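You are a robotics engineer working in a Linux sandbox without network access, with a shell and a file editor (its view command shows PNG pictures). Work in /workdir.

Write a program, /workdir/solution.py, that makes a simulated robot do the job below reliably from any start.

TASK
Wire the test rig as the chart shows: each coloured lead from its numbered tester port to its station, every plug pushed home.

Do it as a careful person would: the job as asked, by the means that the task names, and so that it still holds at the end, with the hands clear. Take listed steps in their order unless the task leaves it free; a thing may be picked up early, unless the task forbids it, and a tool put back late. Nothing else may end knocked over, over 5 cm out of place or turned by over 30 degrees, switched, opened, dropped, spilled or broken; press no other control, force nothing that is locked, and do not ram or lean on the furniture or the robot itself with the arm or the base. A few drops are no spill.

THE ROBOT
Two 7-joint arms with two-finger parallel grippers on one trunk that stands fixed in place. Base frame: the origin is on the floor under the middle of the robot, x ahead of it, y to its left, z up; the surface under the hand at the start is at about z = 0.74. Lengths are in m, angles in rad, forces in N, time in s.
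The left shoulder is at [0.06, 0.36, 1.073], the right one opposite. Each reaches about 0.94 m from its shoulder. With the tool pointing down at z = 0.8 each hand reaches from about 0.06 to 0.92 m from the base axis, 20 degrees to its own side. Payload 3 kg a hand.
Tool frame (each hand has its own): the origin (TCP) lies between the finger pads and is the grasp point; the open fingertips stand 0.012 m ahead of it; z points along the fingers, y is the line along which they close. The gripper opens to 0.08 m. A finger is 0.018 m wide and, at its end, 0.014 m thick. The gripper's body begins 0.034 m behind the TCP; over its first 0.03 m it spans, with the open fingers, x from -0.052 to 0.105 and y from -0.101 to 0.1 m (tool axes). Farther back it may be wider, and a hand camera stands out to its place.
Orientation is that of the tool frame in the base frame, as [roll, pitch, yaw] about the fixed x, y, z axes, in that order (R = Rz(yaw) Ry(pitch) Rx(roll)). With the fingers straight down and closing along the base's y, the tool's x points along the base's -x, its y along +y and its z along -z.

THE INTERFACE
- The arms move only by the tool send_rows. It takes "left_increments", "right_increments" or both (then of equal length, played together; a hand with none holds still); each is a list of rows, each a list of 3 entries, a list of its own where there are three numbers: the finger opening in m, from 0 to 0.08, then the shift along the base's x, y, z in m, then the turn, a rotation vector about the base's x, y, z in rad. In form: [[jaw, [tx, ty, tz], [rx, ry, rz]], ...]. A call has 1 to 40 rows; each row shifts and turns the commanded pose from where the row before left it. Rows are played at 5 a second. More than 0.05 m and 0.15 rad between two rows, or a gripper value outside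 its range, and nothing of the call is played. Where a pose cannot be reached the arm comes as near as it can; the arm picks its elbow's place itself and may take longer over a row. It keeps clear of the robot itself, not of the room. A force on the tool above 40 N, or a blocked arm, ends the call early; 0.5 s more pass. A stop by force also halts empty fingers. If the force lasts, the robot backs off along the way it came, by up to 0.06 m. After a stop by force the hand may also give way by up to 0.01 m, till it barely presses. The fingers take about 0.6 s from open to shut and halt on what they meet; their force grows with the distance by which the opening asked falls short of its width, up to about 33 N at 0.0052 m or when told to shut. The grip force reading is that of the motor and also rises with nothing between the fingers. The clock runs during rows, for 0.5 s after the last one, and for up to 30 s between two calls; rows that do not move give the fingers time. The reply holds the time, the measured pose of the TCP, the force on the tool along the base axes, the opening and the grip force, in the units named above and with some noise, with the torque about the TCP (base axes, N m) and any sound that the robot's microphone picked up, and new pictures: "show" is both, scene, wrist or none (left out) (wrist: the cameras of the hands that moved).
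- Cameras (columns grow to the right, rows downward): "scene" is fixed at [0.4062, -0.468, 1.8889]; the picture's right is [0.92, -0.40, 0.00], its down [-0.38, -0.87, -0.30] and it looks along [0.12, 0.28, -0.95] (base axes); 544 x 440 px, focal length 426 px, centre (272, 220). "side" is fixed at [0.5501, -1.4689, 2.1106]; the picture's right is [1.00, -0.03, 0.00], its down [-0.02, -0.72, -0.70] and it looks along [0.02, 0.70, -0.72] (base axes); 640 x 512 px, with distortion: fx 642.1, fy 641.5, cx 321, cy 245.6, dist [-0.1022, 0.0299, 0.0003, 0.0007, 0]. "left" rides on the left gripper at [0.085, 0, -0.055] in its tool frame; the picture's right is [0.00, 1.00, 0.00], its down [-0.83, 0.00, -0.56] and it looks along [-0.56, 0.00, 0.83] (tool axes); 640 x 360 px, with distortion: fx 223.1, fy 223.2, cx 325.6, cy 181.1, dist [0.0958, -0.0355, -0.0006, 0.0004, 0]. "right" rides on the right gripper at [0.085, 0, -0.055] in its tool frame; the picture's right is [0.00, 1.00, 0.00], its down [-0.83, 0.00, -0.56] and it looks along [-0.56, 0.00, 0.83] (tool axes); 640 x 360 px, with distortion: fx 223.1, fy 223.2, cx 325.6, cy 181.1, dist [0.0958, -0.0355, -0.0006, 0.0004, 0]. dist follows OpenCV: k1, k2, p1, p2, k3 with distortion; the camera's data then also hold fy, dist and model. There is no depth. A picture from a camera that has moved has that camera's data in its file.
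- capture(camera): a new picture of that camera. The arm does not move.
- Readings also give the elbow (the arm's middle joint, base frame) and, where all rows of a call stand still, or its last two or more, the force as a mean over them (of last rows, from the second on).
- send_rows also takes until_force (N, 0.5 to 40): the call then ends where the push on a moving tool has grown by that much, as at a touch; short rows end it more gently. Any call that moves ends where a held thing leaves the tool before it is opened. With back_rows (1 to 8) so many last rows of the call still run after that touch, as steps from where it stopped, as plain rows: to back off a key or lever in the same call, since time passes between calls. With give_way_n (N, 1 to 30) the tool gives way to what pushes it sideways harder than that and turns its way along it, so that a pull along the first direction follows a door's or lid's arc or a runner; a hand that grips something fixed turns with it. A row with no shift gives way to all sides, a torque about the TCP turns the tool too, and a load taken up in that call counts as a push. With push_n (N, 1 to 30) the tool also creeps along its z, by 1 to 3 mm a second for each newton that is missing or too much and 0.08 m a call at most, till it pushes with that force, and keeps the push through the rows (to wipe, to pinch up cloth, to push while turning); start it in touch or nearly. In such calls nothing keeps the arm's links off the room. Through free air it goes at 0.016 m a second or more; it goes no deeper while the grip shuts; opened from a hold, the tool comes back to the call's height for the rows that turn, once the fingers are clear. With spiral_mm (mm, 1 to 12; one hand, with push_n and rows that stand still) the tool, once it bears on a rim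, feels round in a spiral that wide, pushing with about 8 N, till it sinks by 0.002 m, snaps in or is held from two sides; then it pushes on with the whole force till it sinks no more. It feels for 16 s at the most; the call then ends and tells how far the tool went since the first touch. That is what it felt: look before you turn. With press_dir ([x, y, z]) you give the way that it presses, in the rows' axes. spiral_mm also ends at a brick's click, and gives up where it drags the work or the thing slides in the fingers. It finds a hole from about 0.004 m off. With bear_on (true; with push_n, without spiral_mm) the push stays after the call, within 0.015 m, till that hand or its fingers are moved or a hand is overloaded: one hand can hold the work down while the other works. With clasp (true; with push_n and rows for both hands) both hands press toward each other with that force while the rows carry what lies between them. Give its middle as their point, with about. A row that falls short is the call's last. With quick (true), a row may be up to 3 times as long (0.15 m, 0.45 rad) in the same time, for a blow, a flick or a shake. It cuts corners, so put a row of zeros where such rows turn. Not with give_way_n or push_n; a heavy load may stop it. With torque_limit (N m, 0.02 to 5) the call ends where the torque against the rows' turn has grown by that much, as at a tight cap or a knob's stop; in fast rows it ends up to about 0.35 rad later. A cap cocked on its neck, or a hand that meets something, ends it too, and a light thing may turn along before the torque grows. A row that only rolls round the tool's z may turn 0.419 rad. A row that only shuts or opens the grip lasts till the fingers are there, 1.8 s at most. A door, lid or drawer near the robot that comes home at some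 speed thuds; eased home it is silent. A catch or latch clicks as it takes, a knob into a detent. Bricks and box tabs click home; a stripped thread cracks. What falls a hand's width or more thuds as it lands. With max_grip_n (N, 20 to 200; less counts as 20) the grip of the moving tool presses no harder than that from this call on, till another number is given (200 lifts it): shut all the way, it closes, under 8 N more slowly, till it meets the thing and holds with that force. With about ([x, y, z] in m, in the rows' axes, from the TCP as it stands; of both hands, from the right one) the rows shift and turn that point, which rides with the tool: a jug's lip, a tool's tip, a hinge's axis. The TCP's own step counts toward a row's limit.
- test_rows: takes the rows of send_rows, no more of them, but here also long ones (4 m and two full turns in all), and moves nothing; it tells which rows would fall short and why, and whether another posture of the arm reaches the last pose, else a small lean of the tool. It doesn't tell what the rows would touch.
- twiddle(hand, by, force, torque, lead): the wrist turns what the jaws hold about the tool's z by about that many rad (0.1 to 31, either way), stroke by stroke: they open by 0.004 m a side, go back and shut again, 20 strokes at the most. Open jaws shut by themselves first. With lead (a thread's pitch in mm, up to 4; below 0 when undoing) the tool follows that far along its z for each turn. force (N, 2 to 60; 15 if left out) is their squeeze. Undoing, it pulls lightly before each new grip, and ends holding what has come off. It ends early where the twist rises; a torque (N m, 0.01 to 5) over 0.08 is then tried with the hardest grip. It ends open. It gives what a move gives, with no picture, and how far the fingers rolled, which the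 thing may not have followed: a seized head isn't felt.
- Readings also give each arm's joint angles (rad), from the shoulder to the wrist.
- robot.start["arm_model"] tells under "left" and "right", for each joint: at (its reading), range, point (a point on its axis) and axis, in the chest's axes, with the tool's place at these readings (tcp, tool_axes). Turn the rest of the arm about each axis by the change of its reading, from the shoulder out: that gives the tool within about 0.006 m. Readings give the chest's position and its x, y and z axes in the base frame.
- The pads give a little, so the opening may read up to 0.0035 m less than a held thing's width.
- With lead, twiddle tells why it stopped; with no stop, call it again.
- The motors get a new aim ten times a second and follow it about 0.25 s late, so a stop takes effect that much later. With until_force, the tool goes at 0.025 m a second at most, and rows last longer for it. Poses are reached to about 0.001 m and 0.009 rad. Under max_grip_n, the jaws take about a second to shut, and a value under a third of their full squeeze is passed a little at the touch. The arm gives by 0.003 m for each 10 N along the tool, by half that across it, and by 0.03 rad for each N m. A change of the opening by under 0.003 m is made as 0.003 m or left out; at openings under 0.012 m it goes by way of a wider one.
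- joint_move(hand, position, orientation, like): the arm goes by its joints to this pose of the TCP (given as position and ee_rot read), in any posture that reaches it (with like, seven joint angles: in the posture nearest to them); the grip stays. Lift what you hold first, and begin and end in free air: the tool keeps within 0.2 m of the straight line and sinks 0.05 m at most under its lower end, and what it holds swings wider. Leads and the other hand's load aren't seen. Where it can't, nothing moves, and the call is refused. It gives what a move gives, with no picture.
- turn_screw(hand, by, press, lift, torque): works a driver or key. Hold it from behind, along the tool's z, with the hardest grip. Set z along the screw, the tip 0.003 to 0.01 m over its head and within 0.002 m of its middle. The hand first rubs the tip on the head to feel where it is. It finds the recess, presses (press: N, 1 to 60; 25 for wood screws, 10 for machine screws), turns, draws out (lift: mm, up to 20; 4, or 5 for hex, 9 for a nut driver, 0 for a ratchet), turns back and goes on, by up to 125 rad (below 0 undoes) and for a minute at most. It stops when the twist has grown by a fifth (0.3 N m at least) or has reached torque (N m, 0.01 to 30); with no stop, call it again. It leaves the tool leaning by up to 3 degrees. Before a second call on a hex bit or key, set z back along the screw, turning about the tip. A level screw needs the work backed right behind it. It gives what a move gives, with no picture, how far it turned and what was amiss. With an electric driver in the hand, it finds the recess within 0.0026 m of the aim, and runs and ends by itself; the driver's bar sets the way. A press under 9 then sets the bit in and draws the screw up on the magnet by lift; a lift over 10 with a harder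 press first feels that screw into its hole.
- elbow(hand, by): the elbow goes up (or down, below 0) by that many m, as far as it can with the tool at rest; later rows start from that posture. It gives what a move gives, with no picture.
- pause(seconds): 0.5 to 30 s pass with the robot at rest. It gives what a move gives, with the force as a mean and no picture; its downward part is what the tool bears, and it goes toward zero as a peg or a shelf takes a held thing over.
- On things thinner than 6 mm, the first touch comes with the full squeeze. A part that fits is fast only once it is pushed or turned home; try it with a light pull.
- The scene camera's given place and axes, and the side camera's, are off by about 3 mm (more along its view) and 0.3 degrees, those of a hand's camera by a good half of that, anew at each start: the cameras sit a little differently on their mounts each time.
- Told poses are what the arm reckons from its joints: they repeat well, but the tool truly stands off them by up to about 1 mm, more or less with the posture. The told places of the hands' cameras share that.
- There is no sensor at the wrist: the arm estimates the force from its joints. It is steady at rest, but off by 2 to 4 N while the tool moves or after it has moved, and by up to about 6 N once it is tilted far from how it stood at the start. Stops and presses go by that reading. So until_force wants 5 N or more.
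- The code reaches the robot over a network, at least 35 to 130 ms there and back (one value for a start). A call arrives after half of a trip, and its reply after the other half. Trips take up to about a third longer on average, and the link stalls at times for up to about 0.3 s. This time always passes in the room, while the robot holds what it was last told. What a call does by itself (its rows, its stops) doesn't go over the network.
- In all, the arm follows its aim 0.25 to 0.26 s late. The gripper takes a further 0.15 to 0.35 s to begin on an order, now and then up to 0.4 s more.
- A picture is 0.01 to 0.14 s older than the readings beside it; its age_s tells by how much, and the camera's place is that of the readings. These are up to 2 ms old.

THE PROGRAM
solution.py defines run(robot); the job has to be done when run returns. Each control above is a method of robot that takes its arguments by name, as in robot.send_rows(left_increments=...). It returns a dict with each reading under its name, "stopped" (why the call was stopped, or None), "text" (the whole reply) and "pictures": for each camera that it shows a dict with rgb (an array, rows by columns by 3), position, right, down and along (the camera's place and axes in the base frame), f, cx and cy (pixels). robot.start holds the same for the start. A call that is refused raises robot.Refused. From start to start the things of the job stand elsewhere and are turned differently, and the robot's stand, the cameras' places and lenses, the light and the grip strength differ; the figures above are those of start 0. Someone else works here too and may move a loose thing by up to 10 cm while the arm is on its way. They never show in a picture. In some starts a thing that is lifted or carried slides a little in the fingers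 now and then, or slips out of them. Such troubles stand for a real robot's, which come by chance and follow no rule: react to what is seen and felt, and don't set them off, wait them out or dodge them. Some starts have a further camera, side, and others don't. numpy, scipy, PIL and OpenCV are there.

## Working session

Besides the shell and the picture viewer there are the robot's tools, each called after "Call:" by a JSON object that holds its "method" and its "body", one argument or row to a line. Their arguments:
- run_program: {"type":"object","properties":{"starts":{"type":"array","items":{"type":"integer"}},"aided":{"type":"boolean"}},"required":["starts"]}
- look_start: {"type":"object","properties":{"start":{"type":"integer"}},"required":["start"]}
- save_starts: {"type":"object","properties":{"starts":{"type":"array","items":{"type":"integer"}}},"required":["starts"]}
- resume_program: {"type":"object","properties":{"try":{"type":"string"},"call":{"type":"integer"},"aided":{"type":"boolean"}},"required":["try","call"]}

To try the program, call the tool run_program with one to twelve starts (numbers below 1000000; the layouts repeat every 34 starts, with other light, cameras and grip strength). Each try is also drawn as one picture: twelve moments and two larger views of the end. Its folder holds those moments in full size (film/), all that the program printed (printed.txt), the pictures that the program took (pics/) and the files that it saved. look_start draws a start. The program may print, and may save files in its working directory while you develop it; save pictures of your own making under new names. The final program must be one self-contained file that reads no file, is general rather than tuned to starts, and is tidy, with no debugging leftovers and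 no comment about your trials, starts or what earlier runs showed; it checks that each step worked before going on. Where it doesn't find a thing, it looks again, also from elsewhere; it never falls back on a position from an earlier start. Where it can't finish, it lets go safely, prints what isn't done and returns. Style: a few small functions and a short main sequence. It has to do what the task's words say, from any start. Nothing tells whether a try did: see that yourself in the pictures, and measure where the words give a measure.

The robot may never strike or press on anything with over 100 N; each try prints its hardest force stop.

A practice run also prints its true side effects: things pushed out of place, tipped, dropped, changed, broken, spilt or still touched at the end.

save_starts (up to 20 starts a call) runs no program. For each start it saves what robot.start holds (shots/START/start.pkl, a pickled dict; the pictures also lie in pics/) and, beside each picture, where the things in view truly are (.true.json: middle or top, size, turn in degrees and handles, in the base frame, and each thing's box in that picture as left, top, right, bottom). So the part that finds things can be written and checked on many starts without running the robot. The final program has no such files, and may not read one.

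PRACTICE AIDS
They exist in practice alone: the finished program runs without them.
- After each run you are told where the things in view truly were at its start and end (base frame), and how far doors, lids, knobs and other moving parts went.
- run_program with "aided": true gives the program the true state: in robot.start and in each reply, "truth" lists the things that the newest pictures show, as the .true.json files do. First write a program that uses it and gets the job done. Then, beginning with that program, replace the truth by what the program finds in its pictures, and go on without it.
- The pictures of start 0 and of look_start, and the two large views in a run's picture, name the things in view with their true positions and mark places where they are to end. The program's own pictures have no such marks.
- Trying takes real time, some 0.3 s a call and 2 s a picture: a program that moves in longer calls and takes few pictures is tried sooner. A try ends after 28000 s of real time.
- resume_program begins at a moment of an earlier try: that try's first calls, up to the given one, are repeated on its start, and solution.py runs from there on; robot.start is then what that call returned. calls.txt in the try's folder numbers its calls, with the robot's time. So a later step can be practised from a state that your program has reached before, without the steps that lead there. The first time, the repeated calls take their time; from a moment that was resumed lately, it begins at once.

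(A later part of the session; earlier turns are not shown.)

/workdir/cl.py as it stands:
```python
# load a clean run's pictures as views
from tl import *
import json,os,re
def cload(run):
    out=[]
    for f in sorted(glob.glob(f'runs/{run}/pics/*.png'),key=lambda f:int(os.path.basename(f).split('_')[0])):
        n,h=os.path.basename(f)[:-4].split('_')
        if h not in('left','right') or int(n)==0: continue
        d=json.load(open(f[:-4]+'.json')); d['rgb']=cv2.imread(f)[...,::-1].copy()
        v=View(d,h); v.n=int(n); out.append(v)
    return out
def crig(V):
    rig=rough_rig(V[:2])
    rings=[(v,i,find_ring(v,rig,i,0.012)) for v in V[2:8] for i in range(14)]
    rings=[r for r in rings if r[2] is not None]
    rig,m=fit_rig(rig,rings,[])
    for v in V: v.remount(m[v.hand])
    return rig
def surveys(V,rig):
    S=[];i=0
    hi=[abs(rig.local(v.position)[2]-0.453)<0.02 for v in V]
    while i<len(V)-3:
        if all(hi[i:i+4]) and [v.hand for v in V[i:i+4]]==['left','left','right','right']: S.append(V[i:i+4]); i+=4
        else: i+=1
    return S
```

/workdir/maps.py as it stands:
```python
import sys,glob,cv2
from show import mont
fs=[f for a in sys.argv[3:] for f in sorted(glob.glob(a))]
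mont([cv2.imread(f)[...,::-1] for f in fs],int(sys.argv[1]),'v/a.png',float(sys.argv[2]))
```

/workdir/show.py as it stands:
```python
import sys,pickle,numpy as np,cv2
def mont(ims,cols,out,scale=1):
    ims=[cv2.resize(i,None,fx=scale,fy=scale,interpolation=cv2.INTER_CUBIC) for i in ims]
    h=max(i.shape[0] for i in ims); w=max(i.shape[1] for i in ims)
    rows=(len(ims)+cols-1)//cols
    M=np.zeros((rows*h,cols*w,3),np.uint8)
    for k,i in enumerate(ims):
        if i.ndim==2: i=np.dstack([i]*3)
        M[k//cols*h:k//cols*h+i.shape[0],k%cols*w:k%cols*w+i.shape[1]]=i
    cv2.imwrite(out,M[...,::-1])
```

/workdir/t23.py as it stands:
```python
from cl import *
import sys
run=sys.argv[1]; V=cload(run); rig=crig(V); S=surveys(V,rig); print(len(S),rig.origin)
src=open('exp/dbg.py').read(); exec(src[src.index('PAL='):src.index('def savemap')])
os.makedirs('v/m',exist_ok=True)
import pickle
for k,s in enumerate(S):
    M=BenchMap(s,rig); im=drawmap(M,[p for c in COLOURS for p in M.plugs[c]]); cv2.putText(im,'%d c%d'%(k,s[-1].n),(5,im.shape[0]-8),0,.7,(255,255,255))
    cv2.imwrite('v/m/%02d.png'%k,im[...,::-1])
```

Call:
{"method": "run_program", "body": {
  "starts": [500,534,568,602,636,503,537,509,526,543,560,571]
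}}

```text
start 500: the program ran to its end; ended at 2180 s after 1247 calls; force stops 2, the hardest at 40 N; side effects: none; picture: runs/048_start500/film.png
truly, at the start (base frame, m): red lead middle [0.496, -0.354, 0.743]; red plug middle [0.468, -0.164, 0.747], turned 14.0 degrees; red plug middle [0.523, -0.544, 0.747], turned -178.0 degrees; white lead middle [0.642, -0.5, 0.743]; white plug middle [0.636, -0.308, 0.747], turned 5.0 degrees; white plug middle [0.646, -0.692, 0.747], turned 173.0 degrees; blue lead middle [0.632, 0.068, 0.743]; blue plug middle [0.632, 0.26, 0.747], turned 7.0 degrees; blue plug middle [0.63, -0.124, 0.747], turned 168.0 degrees; green lead middle [0.749, -0.435, 0.749]; green plug middle [0.732, -0.25, 0.747], turned 177.0 degrees; green plug middle [0.736, -0.621, 0.747], turned -15.0 degrees; orange lead middle [0.756, -0.5, 0.748]; orange plug middle [0.76, -0.311, 0.747], turned -175.0 degrees; orange plug middle [0.736, -0.688, 0.747], turned -6.0 degrees; yellow lead middle [0.607, 0.141, 0.743]
truly, at the end (base frame, m): red lead middle [0.665, 0.005, 0.757]; red plug middle [0.76, -0.07, 0.78], turned 93.0 degrees; red plug middle [0.76, 0.069, 0.78], turned -11.0 degrees; white lead middle [0.683, 0.015, 0.757]; white plug middle [0.76, 0.14, 0.78], turned 75.0 degrees; white plug middle [0.76, -0.11, 0.78], turned -84.0 degrees; blue lead middle [0.665, -0.071, 0.757]; blue plug middle [0.758, -0.15, 0.78], turned 91.0 degrees; blue plug middle [0.76, 0.0, 0.78], turned -39.0 degrees; green lead middle [0.688, -0.328, 0.763]; green plug middle [0.76, -0.19, 0.78], turned 27.0 degrees; green plug middle [0.76, -0.45, 0.78], turned 90.0 degrees; orange lead middle [0.666, -0.312, 0.76]; orange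 plug middle [0.76, -0.38, 0.78], turned 90.0 degrees; orange plug middle [0.76, -0.23, 0.78], turned 90.0 degrees; yellow lead middle [0.681, -0.396, 0.76]
Trying anew: the fingers did not close on the lead alone
All leads are wired as the chart shows.

start 534: the program ran to its end; ended at 2005 s after 1141 calls; force stops 0; side effects: none; picture: runs/048_start534/film.png
truly, at the start (base frame, m): red lead middle [0.496, -0.354, 0.743]; red plug middle [0.468, -0.164, 0.747], turned 14.0 degrees; red plug middle [0.523, -0.544, 0.747], turned -178.0 degrees; white lead middle [0.642, -0.5, 0.743]; white plug middle [0.636, -0.308, 0.747], turned 5.0 degrees; white plug middle [0.646, -0.692, 0.747], turned 173.0 degrees; blue lead middle [0.632, 0.068, 0.743]; blue plug middle [0.632, 0.26, 0.747], turned 7.0 degrees; blue plug middle [0.63, -0.124, 0.747], turned 168.0 degrees; green lead middle [0.749, -0.435, 0.749]; green plug middle [0.732, -0.25, 0.747], turned 177.0 degrees; green plug middle [0.736, -0.621, 0.747], turned -15.0 degrees; orange lead middle [0.756, -0.5, 0.748]; orange plug middle [0.76, -0.311, 0.747], turned -175.0 degrees; orange plug middle [0.736, -0.688, 0.747], turned -6.0 degrees; yellow lead middle [0.607, 0.141, 0.743]
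truly, at the end (base frame, m): red lead middle [0.665, 0.01, 0.759]; red plug middle [0.76, -0.07, 0.78], turned 91.0 degrees; red plug middle [0.76, 0.07, 0.78], turned -64.0 degrees; white lead middle [0.685, 0.016, 0.757]; white plug middle [0.76, -0.11, 0.78], turned 89.0 degrees; white plug middle [0.76, 0.14, 0.779], turned -140.0 degrees; blue lead middle [0.665, -0.07, 0.757]; blue plug middle [0.758, -0.15, 0.78], turned 88.0 degrees; blue plug middle [0.76, 0.0, 0.78], turned 25.0 degrees; green lead middle [0.685, -0.325, 0.764]; green plug middle [0.76, -0.45, 0.78], turned -87.0 degrees; green plug middle [0.76, -0.19, 0.78], turned 87.0 degrees; orange lead middle [0.666, -0.292, 0.758]; orange plug middle [0.76, -0.23, 0.78], turned -90.0 degrees; orange plug middle [0.76, -0.38, 0.78], turned -90.0 degrees; yellow lead middle [0.682, -0.396, 0.759]
All leads are wired as the chart shows.

start 568: the program ran to its end; ended at 2302 s after 1287 calls; force stops 0; side effects: none; picture: runs/048_start568/film.png
truly, at the start (base frame, m): red lead middle [0.496, -0.354, 0.743]; red plug middle [0.468, -0.164, 0.747], turned 14.0 degrees; red plug middle [0.523, -0.544, 0.747], turned -178.0 degrees; white lead middle [0.642, -0.5, 0.743]; white plug middle [0.636, -0.308, 0.747], turned 5.0 degrees; white plug middle [0.646, -0.692, 0.747], turned 173.0 degrees; blue lead middle [0.632, 0.068, 0.743]; blue plug middle [0.632, 0.26, 0.747], turned 7.0 degrees; blue plug middle [0.63, -0.124, 0.747], turned 168.0 degrees; green lead middle [0.749, -0.435, 0.749]; green plug middle [0.732, -0.25, 0.747], turned 177.0 degrees; green plug middle [0.736, -0.621, 0.747], turned -15.0 degrees; orange lead middle [0.756, -0.5, 0.748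]; orange plug middle [0.76, -0.311, 0.747], turned -175.0 degrees; orange plug middle [0.736, -0.688, 0.747], turned -6.0 degrees; yellow lead middle [0.607, 0.141, 0.743]
truly, at the end (base frame, m): red lead middle [0.664, 0.0, 0.758]; red plug middle [0.76, 0.07, 0.78], turned -112.0 degrees; red plug middle [0.759, -0.07, 0.781], turned 18.0 degrees; white lead middle [0.682, 0.016, 0.759]; white plug middle [0.76, 0.14, 0.78], turned 101.0 degrees; white plug middle [0.76, -0.11, 0.78], turned -142.0 degrees; blue lead middle [0.666, -0.071, 0.758]; blue plug middle [0.759, -0.15, 0.781], turned 96.0 degrees; blue plug middle [0.76, 0.0, 0.78], turned 40.0 degrees; green lead middle [0.687, -0.312, 0.774]; green plug middle [0.76, -0.45, 0.78], turned 178.0 degrees; green plug middle [0.76, -0.19, 0.78], turned -86.0 degrees; orange lead middle [0.67, -0.299, 0.762]; orange plug middle [0.76, -0.38, 0.78], turned 90.0 degrees; orange plug middle [0.76, -0.23, 0.779], turned -89.0 degrees; yellow lead middle [0.681, -0.395, 0.761]
Trying anew: something lies under the fingers
All leads are wired as the chart shows.

start 602: the program ran to its end; ended at 2304 s after 1320 calls; force stops 0; side effects: none; picture: runs/048_start602/film.png
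truly, at the start (base frame, m): red lead middle [0.496, -0.354, 0.743]; red plug middle [0.468, -0.164, 0.747], turned 14.0 degrees; red plug middle [0.523, -0.544, 0.747], turned -178.0 degrees; white lead middle [0.642, -0.5, 0.743]; white plug middle [0.636, -0.308, 0.747], turned 5.0 degrees; white plug middle [0.646, -0.692, 0.747], turned 173.0 degrees; blue lead middle [0.632, 0.068, 0.743]; blue plug middle [0.632, 0.26, 0.747], turned 7.0 degrees; blue plug middle [0.63, -0.124, 0.747], turned 168.0 degrees; green lead middle [0.749, -0.435, 0.749]; green plug middle [0.732, -0.25, 0.747], turned 177.0 degrees; green plug middle [0.736, -0.621, 0.747], turned -15.0 degrees; orange lead middle [0.756, -0.5, 0.748]; orange plug middle [0.76, -0.311, 0.747], turned -175.0 degrees; orange plug middle [0.736, -0.688, 0.747], turned -6.0 degrees; yellow lead middle [0.607, 0.141, 0.743]
truly, at the end (base frame, m): red lead middle [0.663, 0.003, 0.758]; red plug middle [0.76, -0.07, 0.78], turned 90.0 degrees; red plug middle [0.759, 0.07, 0.779], turned 131.0 degrees; white lead middle [0.685, 0.017, 0.758]; white plug middle [0.76, -0.11, 0.78], turned 90.0 degrees; white plug middle [0.76, 0.14, 0.78], turned -63.0 degrees; blue lead middle [0.666, -0.07, 0.756]; blue plug middle [0.76, -0.15, 0.78], turned 90.0 degrees; blue plug middle [0.76, 0.0, 0.78], turned -177.0 degrees; green lead middle [0.731, -0.318, 0.78]; green plug middle [0.759, -0.19, 0.78], turned 91.0 degrees; green plug middle [0.759, -0.45, 0.78], turned 88.0 degrees; orange lead middle [0.668, -0.288, 0.774]; orange plug middle [0.759, -0.23, 0.78], turned -90.0 degrees; orange plug middle [0.76, -0.38, 0.781], turned -91.0 degrees; yellow lead middle [0.683, -0.396, 0.756]
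Not done: the leads purple

start 636: the program ran to its end; ended at 2352 s after 1269 calls; force stops 0; side effects: none; picture: runs/048_start636/film.png
truly, at the start (base frame, m): red lead middle [0.496, -0.354, 0.743]; red plug middle [0.468, -0.164, 0.747], turned 14.0 degrees; red plug middle [0.523, -0.544, 0.747], turned -178.0 degrees; white lead middle [0.642, -0.5, 0.743]; white plug middle [0.636, -0.308, 0.747], turned 5.0 degrees; white plug middle [0.646, -0.692, 0.747], turned 173.0 degrees; blue lead middle [0.632, 0.068, 0.743]; blue plug middle [0.632, 0.26, 0.747], turned 7.0 degrees; blue plug middle [0.63, -0.124, 0.747], turned 168.0 degrees; green lead middle [0.749, -0.435, 0.749]; green plug middle [0.732, -0.25, 0.747], turned 177.0 degrees; green plug middle [0.736, -0.621, 0.747], turned -15.0 degrees; orange lead middle [0.755, -0.5, 0.748]; orange plug middle [0.76, -0.311, 0.747], turned -175.0 degrees; orange plug middle [0.735, -0.688, 0.747], turned -6.0 degrees; yellow lead middle [0.607, 0.141, 0.743]
truly, at the end (base frame, m): red lead middle [0.664, 0.002, 0.759]; red plug middle [0.76, -0.07, 0.78], turned 88.0 degrees; red plug middle [0.76, 0.07, 0.78], turned 29.0 degrees; white lead middle [0.682, 0.015, 0.757]; white plug middle [0.76, 0.139, 0.78], turned 81.0 degrees; white plug middle [0.76, -0.11, 0.78], turned -119.0 degrees; blue lead middle [0.665, -0.071, 0.758]; blue plug middle [0.759, -0.15, 0.781], turned 98.0 degrees; blue plug middle [0.76, 0.0, 0.78], turned -122.0 degrees; green lead middle [0.695, -0.32, 0.768]; green plug middle [0.76, -0.19, 0.78], turned 89.0 degrees; green plug middle [0.76, -0.45, 0.78], turned 91.0 degrees; orange lead middle [0.668, -0.308, 0.761]; orange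 plug middle [0.76, -0.23, 0.78], turned 90.0 degrees; orange plug middle [0.76, -0.38, 0.78], turned 90.0 degrees; yellow lead middle [0.681, -0.396, 0.762]
All leads are wired as the chart shows.

start 503: the program ran to its end; ended at 1780 s after 1014 calls; force stops 0; side effects: none; picture: runs/048_start503/film.png
truly, at the start (base frame, m): red lead middle [0.477, -0.147, 0.743]; red plug middle [0.425, 0.038, 0.747], turned 21.0 degrees; red plug middle [0.528, -0.332, 0.747], turned -170.0 degrees; white lead middle [0.545, -0.271, 0.743]; white plug middle [0.535, -0.079, 0.747], turned 7.0 degrees; white plug middle [0.554, -0.462, 0.747], turned 174.0 degrees; blue lead middle [0.664, 0.259, 0.743]; blue plug middle [0.66, 0.451, 0.747], turned 8.0 degrees; blue plug middle [0.667, 0.068, 0.747], turned 169.0 degrees; green lead middle [0.705, -0.314, 0.743]; green plug middle [0.694, -0.122, 0.747], turned 7.0 degrees; green plug middle [0.715, -0.505, 0.747], turned 175.0 degrees; orange lead middle [0.602, -0.223, 0.743]; orange plug middle [0.576, -0.033, 0.747], turned 11.0 degrees; orange plug middle [0.627, -0.413, 0.747], turned -180.0 degrees; yellow lead middle [0.501, 0.18, 0.743]
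truly, at the end (base frame, m): red lead middle [0.614, 0.204, 0.758]; red plug middle [0.71, 0.13, 0.78], turned 92.0 degrees; red plug middle [0.71, 0.27, 0.78], turned 14.0 degrees; white lead middle [0.633, 0.216, 0.758]; white plug middle [0.71, 0.34, 0.78], turned 75.0 degrees; white plug middle [0.71, 0.09, 0.78], turned -97.0 degrees; blue lead middle [0.616, 0.13, 0.756]; blue plug middle [0.71, 0.05, 0.779], turned 84.0 degrees; blue plug middle [0.71, 0.2, 0.78], turned -81.0 degrees; green lead middle [0.637, -0.124, 0.761]; green plug middle [0.71, -0.25, 0.78], turned -112.0 degrees; green plug middle [0.71, 0.01, 0.78], turned 87.0 degrees; orange lead middle [0.615, -0.108, 0.76]; orange plug middle [0.71, -0.18, 0.78], turned -120.0 degrees; orange plug middle [0.71, -0.03, 0.78], turned 87.0 degrees; yellow lead middle [0.633, -0.195, 0.757]
All leads are wired as the chart shows.

start 537: the program ran to its end; ended at 1738 s after 1031 calls; force stops 0; side effects: none; picture: runs/048_start537/film.png
truly, at the start (base frame, m): red lead middle [0.477, -0.147, 0.743]; red plug middle [0.425, 0.038, 0.747], turned 21.0 degrees; red plug middle [0.528, -0.332, 0.747], turned -170.0 degrees; white lead middle [0.545, -0.27, 0.743]; white plug middle [0.535, -0.079, 0.747], turned 7.0 degrees; white plug middle [0.554, -0.462, 0.747], turned 174.0 degrees; blue lead middle [0.664, 0.26, 0.743]; blue plug middle [0.66, 0.451, 0.747], turned 8.0 degrees; blue plug middle [0.667, 0.068, 0.747], turned 169.0 degrees; green lead middle [0.705, -0.314, 0.743]; green plug middle [0.694, -0.122, 0.747], turned 7.0 degrees; green plug middle [0.715, -0.505, 0.747], turned 175.0 degrees; orange lead middle [0.602, -0.223, 0.743]; orange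 plug middle [0.576, -0.033, 0.747], turned 11.0 degrees; orange plug middle [0.627, -0.413, 0.747], turned -180.0 degrees; yellow lead middle [0.501, 0.18, 0.743]
truly, at the end (base frame, m): red lead middle [0.614, 0.201, 0.757]; red plug middle [0.71, 0.27, 0.78], turned 110.0 degrees; red plug middle [0.71, 0.13, 0.78], turned -73.0 degrees; white lead middle [0.633, 0.216, 0.758]; white plug middle [0.71, 0.34, 0.78], turned 104.0 degrees; white plug middle [0.71, 0.09, 0.78], turned -91.0 degrees; blue lead middle [0.616, 0.13, 0.757]; blue plug middle [0.71, 0.05, 0.78], turned 92.0 degrees; blue plug middle [0.71, 0.2, 0.78], turned 90.0 degrees; green lead middle [0.638, -0.123, 0.76]; green plug middle [0.71, -0.25, 0.78], turned 164.0 degrees; green plug middle [0.71, 0.01, 0.78], turned 89.0 degrees; orange lead middle [0.615, -0.109, 0.757]; orange plug middle [0.71, -0.03, 0.78], turned -89.0 degrees; orange plug middle [0.71, -0.18, 0.78], turned 19.0 degrees; yellow lead middle [0.633, -0.196, 0.757]
All leads are wired as the chart shows.

start 509: the program ran to its end; ended at 2007 s after 1126 calls; force stops 0; side effects: none; picture: runs/048_start509/film.png
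truly, at the start (base frame, m): red lead middle [0.46, -0.183, 0.743]; red plug middle [0.506, 0.003, 0.747], turned -8.0 degrees; red plug middle [0.413, -0.369, 0.747], turned 160.0 degrees; white lead middle [0.683, -0.357, 0.743]; white plug middle [0.73, -0.173, 0.747], turned 173.0 degrees; white plug middle [0.66, -0.544, 0.747], turned -175.0 degrees; blue lead middle [0.696, 0.291, 0.743]; blue plug middle [0.673, 0.481, 0.747], turned 12.0 degrees; blue plug middle [0.718, 0.101, 0.747], turned 13.0 degrees; green lead middle [0.61, -0.25, 0.743]; green plug middle [0.586, -0.06, 0.747], turned 11.0 degrees; green plug middle [0.632, -0.441, 0.747], turned -179.0 degrees; orange lead middle [0.687, -0.263, 0.744]; orange plug middle [0.69, -0.073, 0.747], turned -166.0 degrees; orange plug middle [0.696, -0.453, 0.747], turned -9.0 degrees; yellow lead middle [0.573, 0.21, 0.743]
truly, at the end (base frame, m): red lead middle [0.665, 0.159, 0.758]; red plug middle [0.76, 0.08, 0.78], turned 91.0 degrees; red plug middle [0.76, 0.22, 0.78], turned -87.0 degrees; white lead middle [0.683, 0.166, 0.759]; white plug middle [0.76, 0.29, 0.78], turned -65.0 degrees; white plug middle [0.76, 0.04, 0.781], turned -86.0 degrees; blue lead middle [0.665, 0.076, 0.758]; blue plug middle [0.76, 0.15, 0.78], turned 139.0 degrees; blue plug middle [0.76, 0.0, 0.78], turned 60.0 degrees; green lead middle [0.684, -0.173, 0.766]; green plug middle [0.76, -0.04, 0.78], turned -90.0 degrees; green plug middle [0.76, -0.3, 0.78], turned -90.0 degrees; orange lead middle [0.666, -0.163, 0.757]; orange plug middle [0.76, -0.23, 0.78], turned -62.0 degrees; orange plug middle [0.76, -0.08, 0.78], turned 89.0 degrees; yellow lead middle [0.683, -0.246, 0.757]
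All leads are wired as the chart shows.

start 526: the program ran to its end; ended at 2482 s after 1338 calls; force stops 0; side effects: none; picture: runs/048_start526/film.png
truly, at the start (base frame, m): red lead middle [0.59, -0.407, 0.743]; red plug middle [0.557, -0.218, 0.747], turned 20.0 degrees; red plug middle [0.622, -0.596, 0.747], turned -175.0 degrees; white lead middle [0.557, -0.317, 0.745]; white plug middle [0.575, -0.127, 0.747], turned 172.0 degrees; white plug middle [0.531, -0.508, 0.747], turned -6.0 degrees; blue lead middle [0.567, 0.136, 0.743]; blue plug middle [0.526, 0.324, 0.747], turned 19.0 degrees; blue plug middle [0.607, -0.051, 0.747], turned -180.0 degrees; green lead middle [0.72, -0.274, 0.743]; green plug middle [0.719, -0.082, 0.747], turned 4.0 degrees; green plug middle [0.72, -0.466, 0.747], turned 172.0 degrees; orange lead middle [0.689, -0.347, 0.743]; orange plug middle [0.695, -0.156, 0.747], turned 1.0 degrees; orange plug middle [0.681, -0.539, 0.747], turned 170.0 degrees; yellow lead middle [0.649, 0.204, 0.744]
truly, at the end (base frame, m): red lead middle [0.665, 0.103, 0.757]; red plug middle [0.76, 0.17, 0.78], turned -90.0 degrees; red plug middle [0.76, 0.03, 0.78], turned -89.0 degrees; white lead middle [0.685, 0.12, 0.757]; white plug middle [0.76, 0.24, 0.78], turned 90.0 degrees; white plug middle [0.76, -0.01, 0.779], turned 96.0 degrees; blue lead middle [0.666, 0.02, 0.755]; blue plug middle [0.76, 0.1, 0.78], turned -145.0 degrees; blue plug middle [0.76, -0.05, 0.78], turned -93.0 degrees; green lead middle [0.684, -0.22, 0.765]; green plug middle [0.76, -0.09, 0.78], turned -89.0 degrees; green plug middle [0.76, -0.35, 0.78], turned -90.0 degrees; orange lead middle [0.666, -0.212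, 0.756]; orange plug middle [0.76, -0.28, 0.78], turned 91.0 degrees; orange plug middle [0.759, -0.13, 0.78], turned 91.0 degrees; yellow lead middle [0.683, -0.296, 0.757]
Trying anew: the arm fell short
All leads are wired as the chart shows.

start 543: the program ran to its end; ended at 2109 s after 1158 calls; force stops 0; side effects: none; picture: runs/048_start543/film.png
truly, at the start (base frame, m): red lead middle [0.46, -0.183, 0.743]; red plug middle [0.506, 0.003, 0.747], turned -8.0 degrees; red plug middle [0.413, -0.369, 0.747], turned 160.0 degrees; white lead middle [0.683, -0.357, 0.743]; white plug middle [0.73, -0.173, 0.747], turned 173.0 degrees; white plug middle [0.66, -0.544, 0.747], turned -175.0 degrees; blue lead middle [0.696, 0.291, 0.743]; blue plug middle [0.673, 0.481, 0.747], turned 12.0 degrees; blue plug middle [0.718, 0.101, 0.747], turned 13.0 degrees; green lead middle [0.61, -0.25, 0.743]; green plug middle [0.586, -0.06, 0.747], turned 11.0 degrees; green plug middle [0.632, -0.441, 0.747], turned -179.0 degrees; orange lead middle [0.687, -0.263, 0.744]; orange plug middle [0.69, -0.073, 0.747], turned -166.0 degrees; orange plug middle [0.696, -0.453, 0.747], turned -9.0 degrees; yellow lead middle [0.573, 0.21, 0.743]
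truly, at the end (base frame, m): red lead middle [0.666, 0.143, 0.758]; red plug middle [0.76, 0.08, 0.78], turned -90.0 degrees; red plug middle [0.76, 0.22, 0.78], turned -73.0 degrees; white lead middle [0.683, 0.166, 0.759]; white plug middle [0.76, 0.29, 0.78], turned -72.0 degrees; white plug middle [0.76, 0.04, 0.781], turned -86.0 degrees; blue lead middle [0.665, 0.075, 0.758]; blue plug middle [0.76, 0.15, 0.78], turned -92.0 degrees; blue plug middle [0.76, 0.0, 0.78], turned 79.0 degrees; green lead middle [0.685, -0.171, 0.766]; green plug middle [0.76, -0.3, 0.78], turned -89.0 degrees; green plug middle [0.76, -0.04, 0.78], turned 90.0 degrees; orange lead middle [0.666, -0.148, 0.758]; orange plug middle [0.76, -0.23, 0.78], turned -85.0 degrees; orange plug middle [0.76, -0.08, 0.78], turned -90.0 degrees; yellow lead middle [0.683, -0.246, 0.758]
All leads are wired as the chart shows.

start 560: the program ran to its end; ended at 1939 s after 1100 calls; force stops 0; side effects: none; picture: runs/048_start560/film.png
truly, at the start (base frame, m): red lead middle [0.59, -0.407, 0.743]; red plug middle [0.557, -0.219, 0.747], turned 20.0 degrees; red plug middle [0.622, -0.597, 0.747], turned -175.0 degrees; white lead middle [0.557, -0.318, 0.745]; white plug middle [0.575, -0.127, 0.747], turned 172.0 degrees; white plug middle [0.531, -0.508, 0.747], turned -6.0 degrees; blue lead middle [0.567, 0.136, 0.743]; blue plug middle [0.526, 0.323, 0.747], turned 19.0 degrees; blue plug middle [0.607, -0.051, 0.747], turned -180.0 degrees; green lead middle [0.72, -0.274, 0.743]; green plug middle [0.719, -0.082, 0.747], turned 4.0 degrees; green plug middle [0.72, -0.466, 0.747], turned 172.0 degrees; orange lead middle [0.689, -0.347, 0.743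]; orange plug middle [0.695, -0.156, 0.747], turned 1.0 degrees; orange plug middle [0.681, -0.539, 0.747], turned 170.0 degrees; yellow lead middle [0.649, 0.204, 0.744]
truly, at the end (base frame, m): red lead middle [0.664, 0.102, 0.759]; red plug middle [0.76, 0.03, 0.78], turned -175.0 degrees; red plug middle [0.76, 0.17, 0.779], turned 141.0 degrees; white lead middle [0.685, 0.116, 0.758]; white plug middle [0.76, -0.01, 0.78], turned -90.0 degrees; white plug middle [0.76, 0.24, 0.78], turned -90.0 degrees; blue lead middle [0.666, 0.019, 0.755]; blue plug middle [0.76, 0.1, 0.779], turned -31.0 degrees; blue plug middle [0.76, -0.05, 0.78], turned -89.0 degrees; green lead middle [0.691, -0.224, 0.76]; green plug middle [0.76, -0.09, 0.78], turned 89.0 degrees; green plug middle [0.759, -0.35, 0.781], turned 167.0 degrees; orange lead middle [0.665, -0.211, 0.758]; orange plug middle [0.76, -0.28, 0.78], turned -92.0 degrees; orange plug middle [0.76, -0.13, 0.78], turned 90.0 degrees; yellow lead middle [0.682, -0.297, 0.759]
Trying anew: the arm fell short
All leads are wired as the chart shows.

start 571: the program ran to its end; ended at 1741 s after 1033 calls; force stops 0; side effects: none; picture: runs/048_start571/film.png
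truly, at the start (base frame, m): red lead middle [0.477, -0.147, 0.743]; red plug middle [0.425, 0.038, 0.747], turned 21.0 degrees; red plug middle [0.528, -0.332, 0.747], turned -170.0 degrees; white lead middle [0.545, -0.271, 0.743]; white plug middle [0.535, -0.079, 0.747], turned 7.0 degrees; white plug middle [0.554, -0.462, 0.747], turned 174.0 degrees; blue lead middle [0.664, 0.259, 0.743]; blue plug middle [0.66, 0.451, 0.747], turned 8.0 degrees; blue plug middle [0.667, 0.068, 0.747], turned 169.0 degrees; green lead middle [0.705, -0.314, 0.743]; green plug middle [0.694, -0.122, 0.747], turned 7.0 degrees; green plug middle [0.715, -0.505, 0.747], turned 175.0 degrees; orange lead middle [0.602, -0.223, 0.743]; orange plug middle [0.576, -0.033, 0.747], turned 11.0 degrees; orange plug middle [0.627, -0.413, 0.747], turned -180.0 degrees; yellow lead middle [0.501, 0.18, 0.743]
truly, at the end (base frame, m): red lead middle [0.614, 0.202, 0.757]; red plug middle [0.71, 0.27, 0.78], turned -92.0 degrees; red plug middle [0.71, 0.13, 0.78], turned -100.0 degrees; white lead middle [0.633, 0.216, 0.758]; white plug middle [0.71, 0.34, 0.78], turned 117.0 degrees; white plug middle [0.71, 0.09, 0.78], turned -89.0 degrees; blue lead middle [0.616, 0.131, 0.757]; blue plug middle [0.71, 0.05, 0.78], turned 88.0 degrees; blue plug middle [0.71, 0.2, 0.78], turned 56.0 degrees; green lead middle [0.638, -0.123, 0.759]; green plug middle [0.71, -0.25, 0.78], turned 98.0 degrees; green plug middle [0.71, 0.01, 0.78], turned 89.0 degrees; orange lead middle [0.615, -0.109, 0.757]; orange plug middle [0.71, -0.03, 0.78], turned -91.0 degrees; orange plug middle [0.71, -0.18, 0.78], turned 88.0 degrees; yellow lead middle [0.633, -0.197, 0.757]
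All leads are wired as the chart shows.
```

```bash
cd /workdir; rm -f v/m/*; python t23.py 048_start602; python maps.py 4 0.55 'v/m/*.png'; cat runs/048_start602/printed.txt; grep -v "send_rows$\|test_rows$\|joint_move$" runs/048_start500/calls.txt | head -20
```

```text
28 [ 0.7738 -0.1905  0.74  ]
Not done: the leads purple
```

View /workdir/v/a.png

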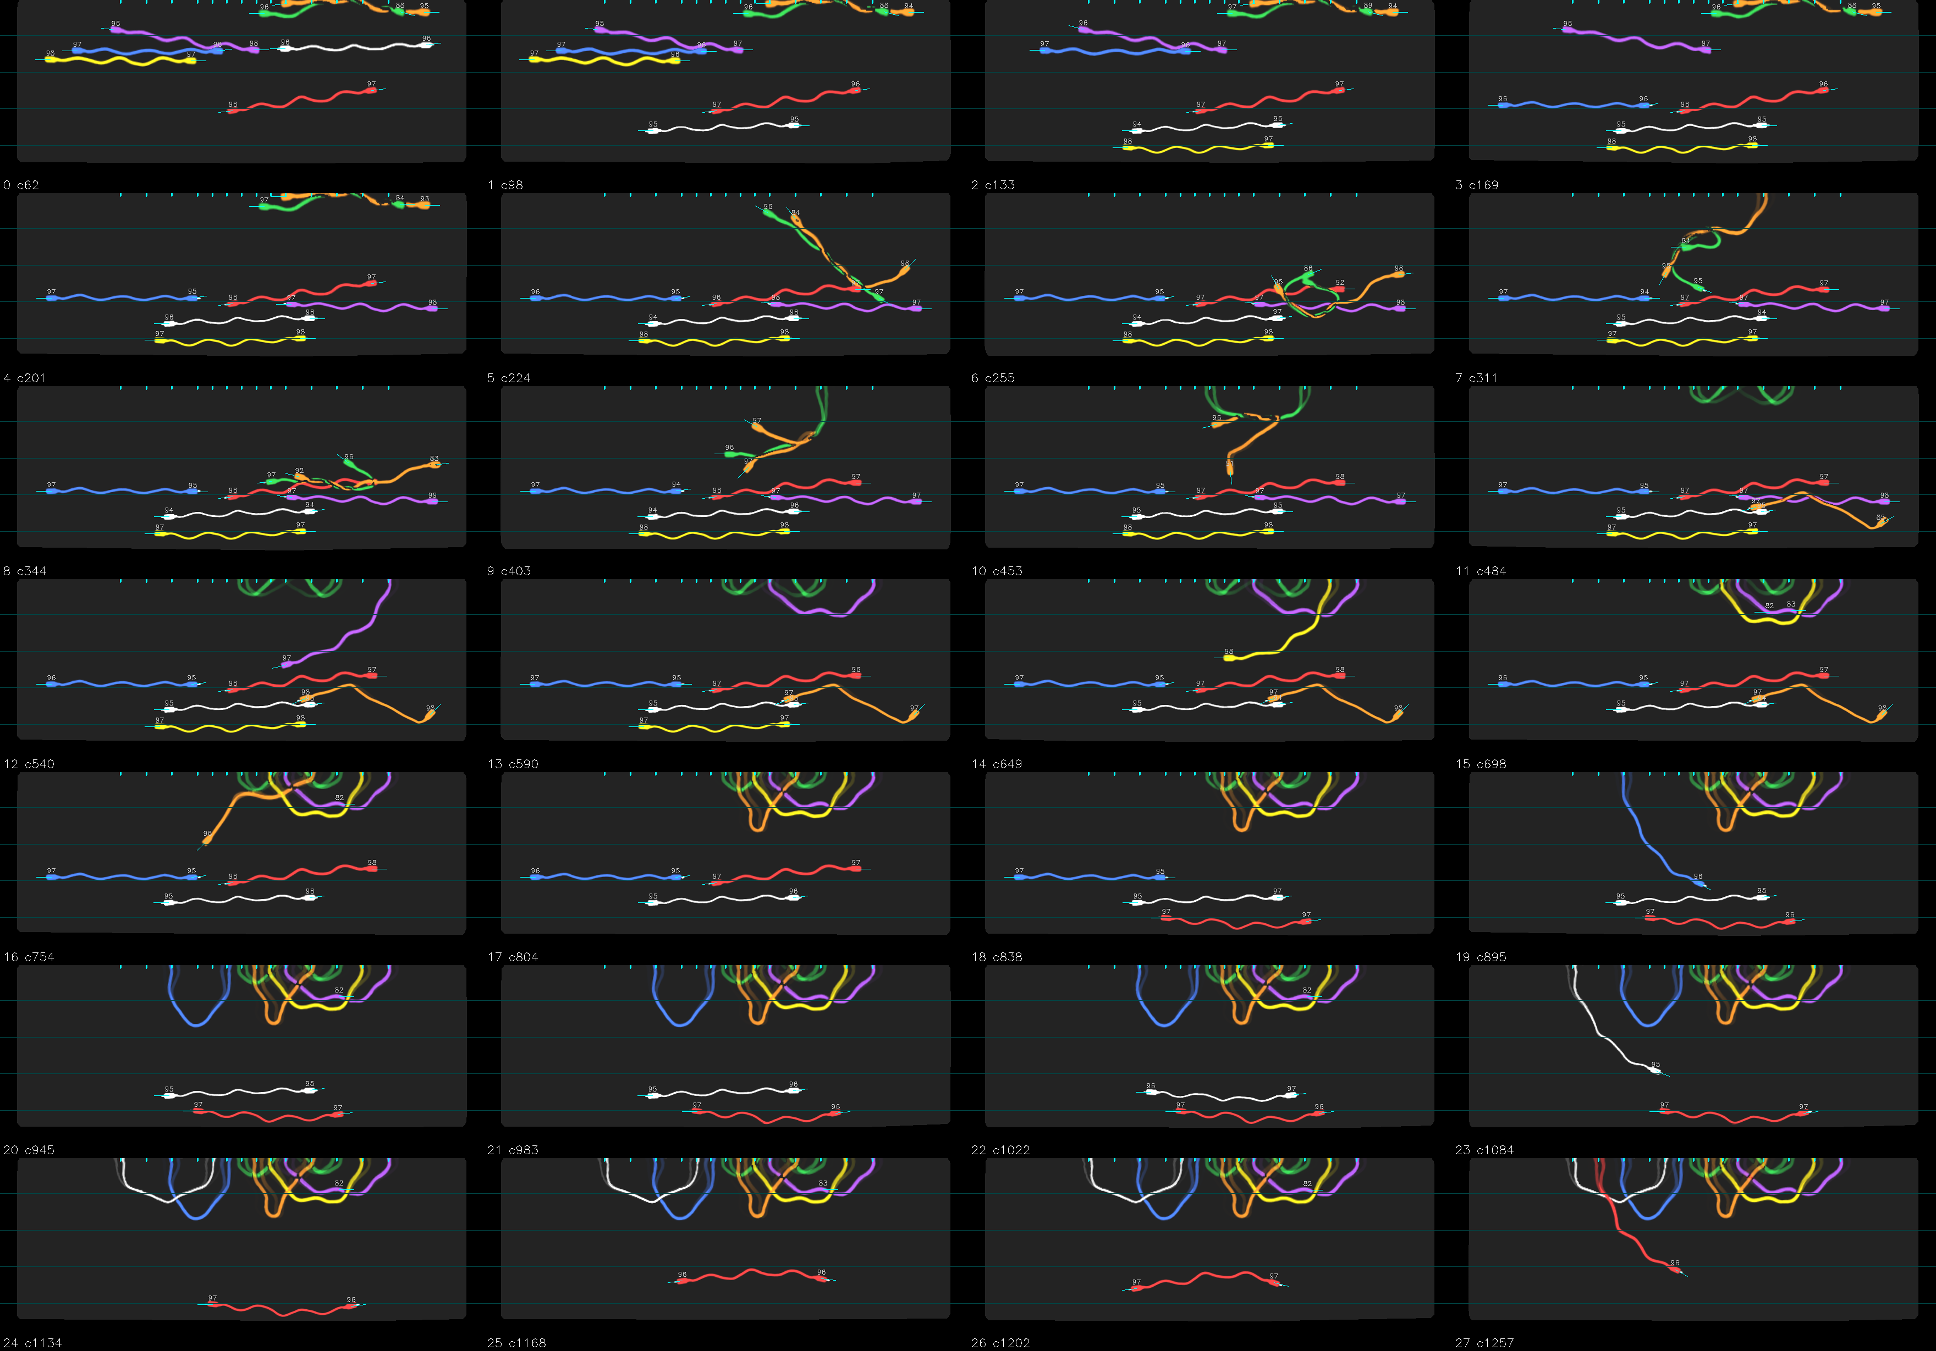

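View /workdir/runs/048_start602/film.png

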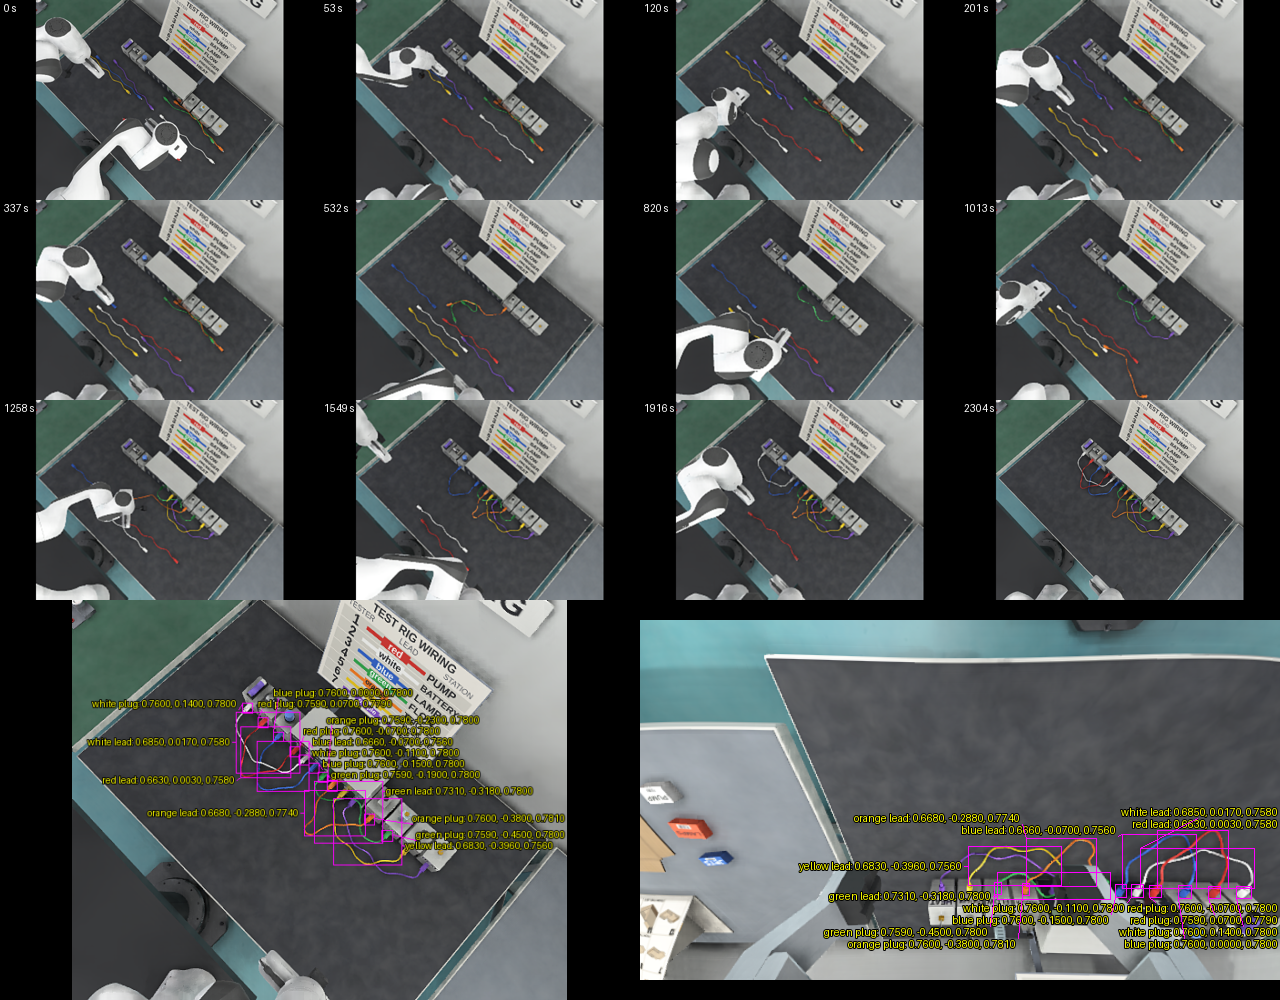

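```bash
cd /workdir; cat t21.py; python t21.py $(cd runs; ls -d 048_*); tail -25 runs/048_start602/calls.txt | tr '\n' ';'
```

```text
# close-ups of the last check picture of every socket, from a clean run's pics; sockets left to right
from cl import *
import sys
rows=[]
for run in sys.argv[1:]:
    V=cload(run); rig=crig(V); ims=[]; gaps=[]
    for i in np.argsort(-SOCKETS):
        c=[v for v in V if abs(rig.local(v.position)[1]-SOCKETS[i])<0.008 and abs(rig.local(v.position)[2]-0.224)<0.012 and abs(rig.local(v.position)[0]-0.147)<0.012]
        if not c: ims.append(np.zeros((150,110,3),np.uint8)); continue
        v=c[-1]; o,a=np.mgrid[-0.012:0.048:0.0004,0.022:-0.022:-0.0004]
        im=v.sample(v.rgb,rig.point(o,SOCKETS[i]+a,SOCKET_Z+BODY_R)).copy()[:150,:110]; g=plug_gap(v,rig,i); gaps.append(g*1e3)
        cv2.putText(im,'%.1f'%(g*1e3),(2,145),0,.4,(255,255,0)); ims.append(im)
    im=np.hstack(ims); cv2.putText(im,run[9:],(2,14),0,.5,(255,0,255),2); rows.append(im); print(run,np.round(gaps,1))
cv2.imwrite('v/a.png',np.vstack(rows)[...,::-1])
048_start500 [2.2 3.2 2.8 1.6 1.2 0.4 0.8 1.  0.6 0.8 1.  1.8 1.2]
048_start503 [ 0.4  0.6  0.6  0.6  1.   0.6 -1.8 -1.  -1.  -1.6 -0.2 -0.4 -0.2  0.2]
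048_start509 [ 0.2  0.4  0.4  0.2  0.2  0.2 -0.2  0.6  0.6 -0.   0.4 -1.2  0.2  1. ]
048_start526 [ 0.4 -0.2 -0.  -0.  -0.4 -0.6 -0.4  0.6  0.2 -0.8 -0.  -0.2 -0.2 -0.2]
048_start534 [ 0.2 -0.   0.6  0.2  0.2 -1.6 -0.4 -0.4 -1.2 -0.   0.4  0.6 -0.2]
048_start537 [ 0.6  1.   0.8  0.2 -0.  -0.4 -2.  -1.2 -1.6 -2.  -1.  -1.6  0.2 -0. ]
048_start543 [ 2.   2.4  2.2  4.   2.   4.   0.6  1.   0.8 -0.   1.   1.   0.8  1. ]
048_start560 [-0.   1.2  0.8  0.4  0.4  0.4 -0.6 -0.   0.4  0.2 -0.  -0.4  0.6  0.4]
048_start568 [-0.6 -0.8 -0.6 -0.6 -1.2 -1.2  0.4 -0.2 -1.4  0.4 -1.2 -0.4 -3.8]
048_start571 [-0.6 -0.8 -0.6 -0.  -0.2 -0.4 -1.  -0.4 -0.  -1.4 -0.  -0.  -0.2  0.2]
048_start602 [1.4 2.2 2.2 1.4 1.2 0.2 1.8 1.2 7.  0.8 1.8 0.8 2. ]
048_start636 [ 0.8  1.2  1.4  1.2  0.8 -0.8 -0.   0.4 -1.2  0.2 -1.2  0.2 -0. ]
1292 2273.1 s send_rows;1293 2274.2 s send_rows;1294 2275.4 s send_rows;1295 2276.5 s send_rows;1296 2277.7 s send_rows;1297 2278.8 s send_rows;1298 2279.9 s send_rows;1299 2281.1 s send_rows;1300 2282.2 s send_rows;1301 2283.4 s send_rows;1302 2284.5 s send_rows;1303 2285.3 s send_rows;1304 2286.4 s send_rows;1305 2287.6 s send_rows;1306 2288.7 s send_rows;1307 2289.5 s send_rows;1308 2291.0 s send_rows;1309 2292.1 s send_rows;1310 2293.7 s send_rows;1311 2293.7 s test_rows;1312 2296.3 s send_rows;1313 2299.8 s send_rows;1314 2301.3 s send_rows;1315 2301.3 s test_rows;1316 2304.3 s send_rows;
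```

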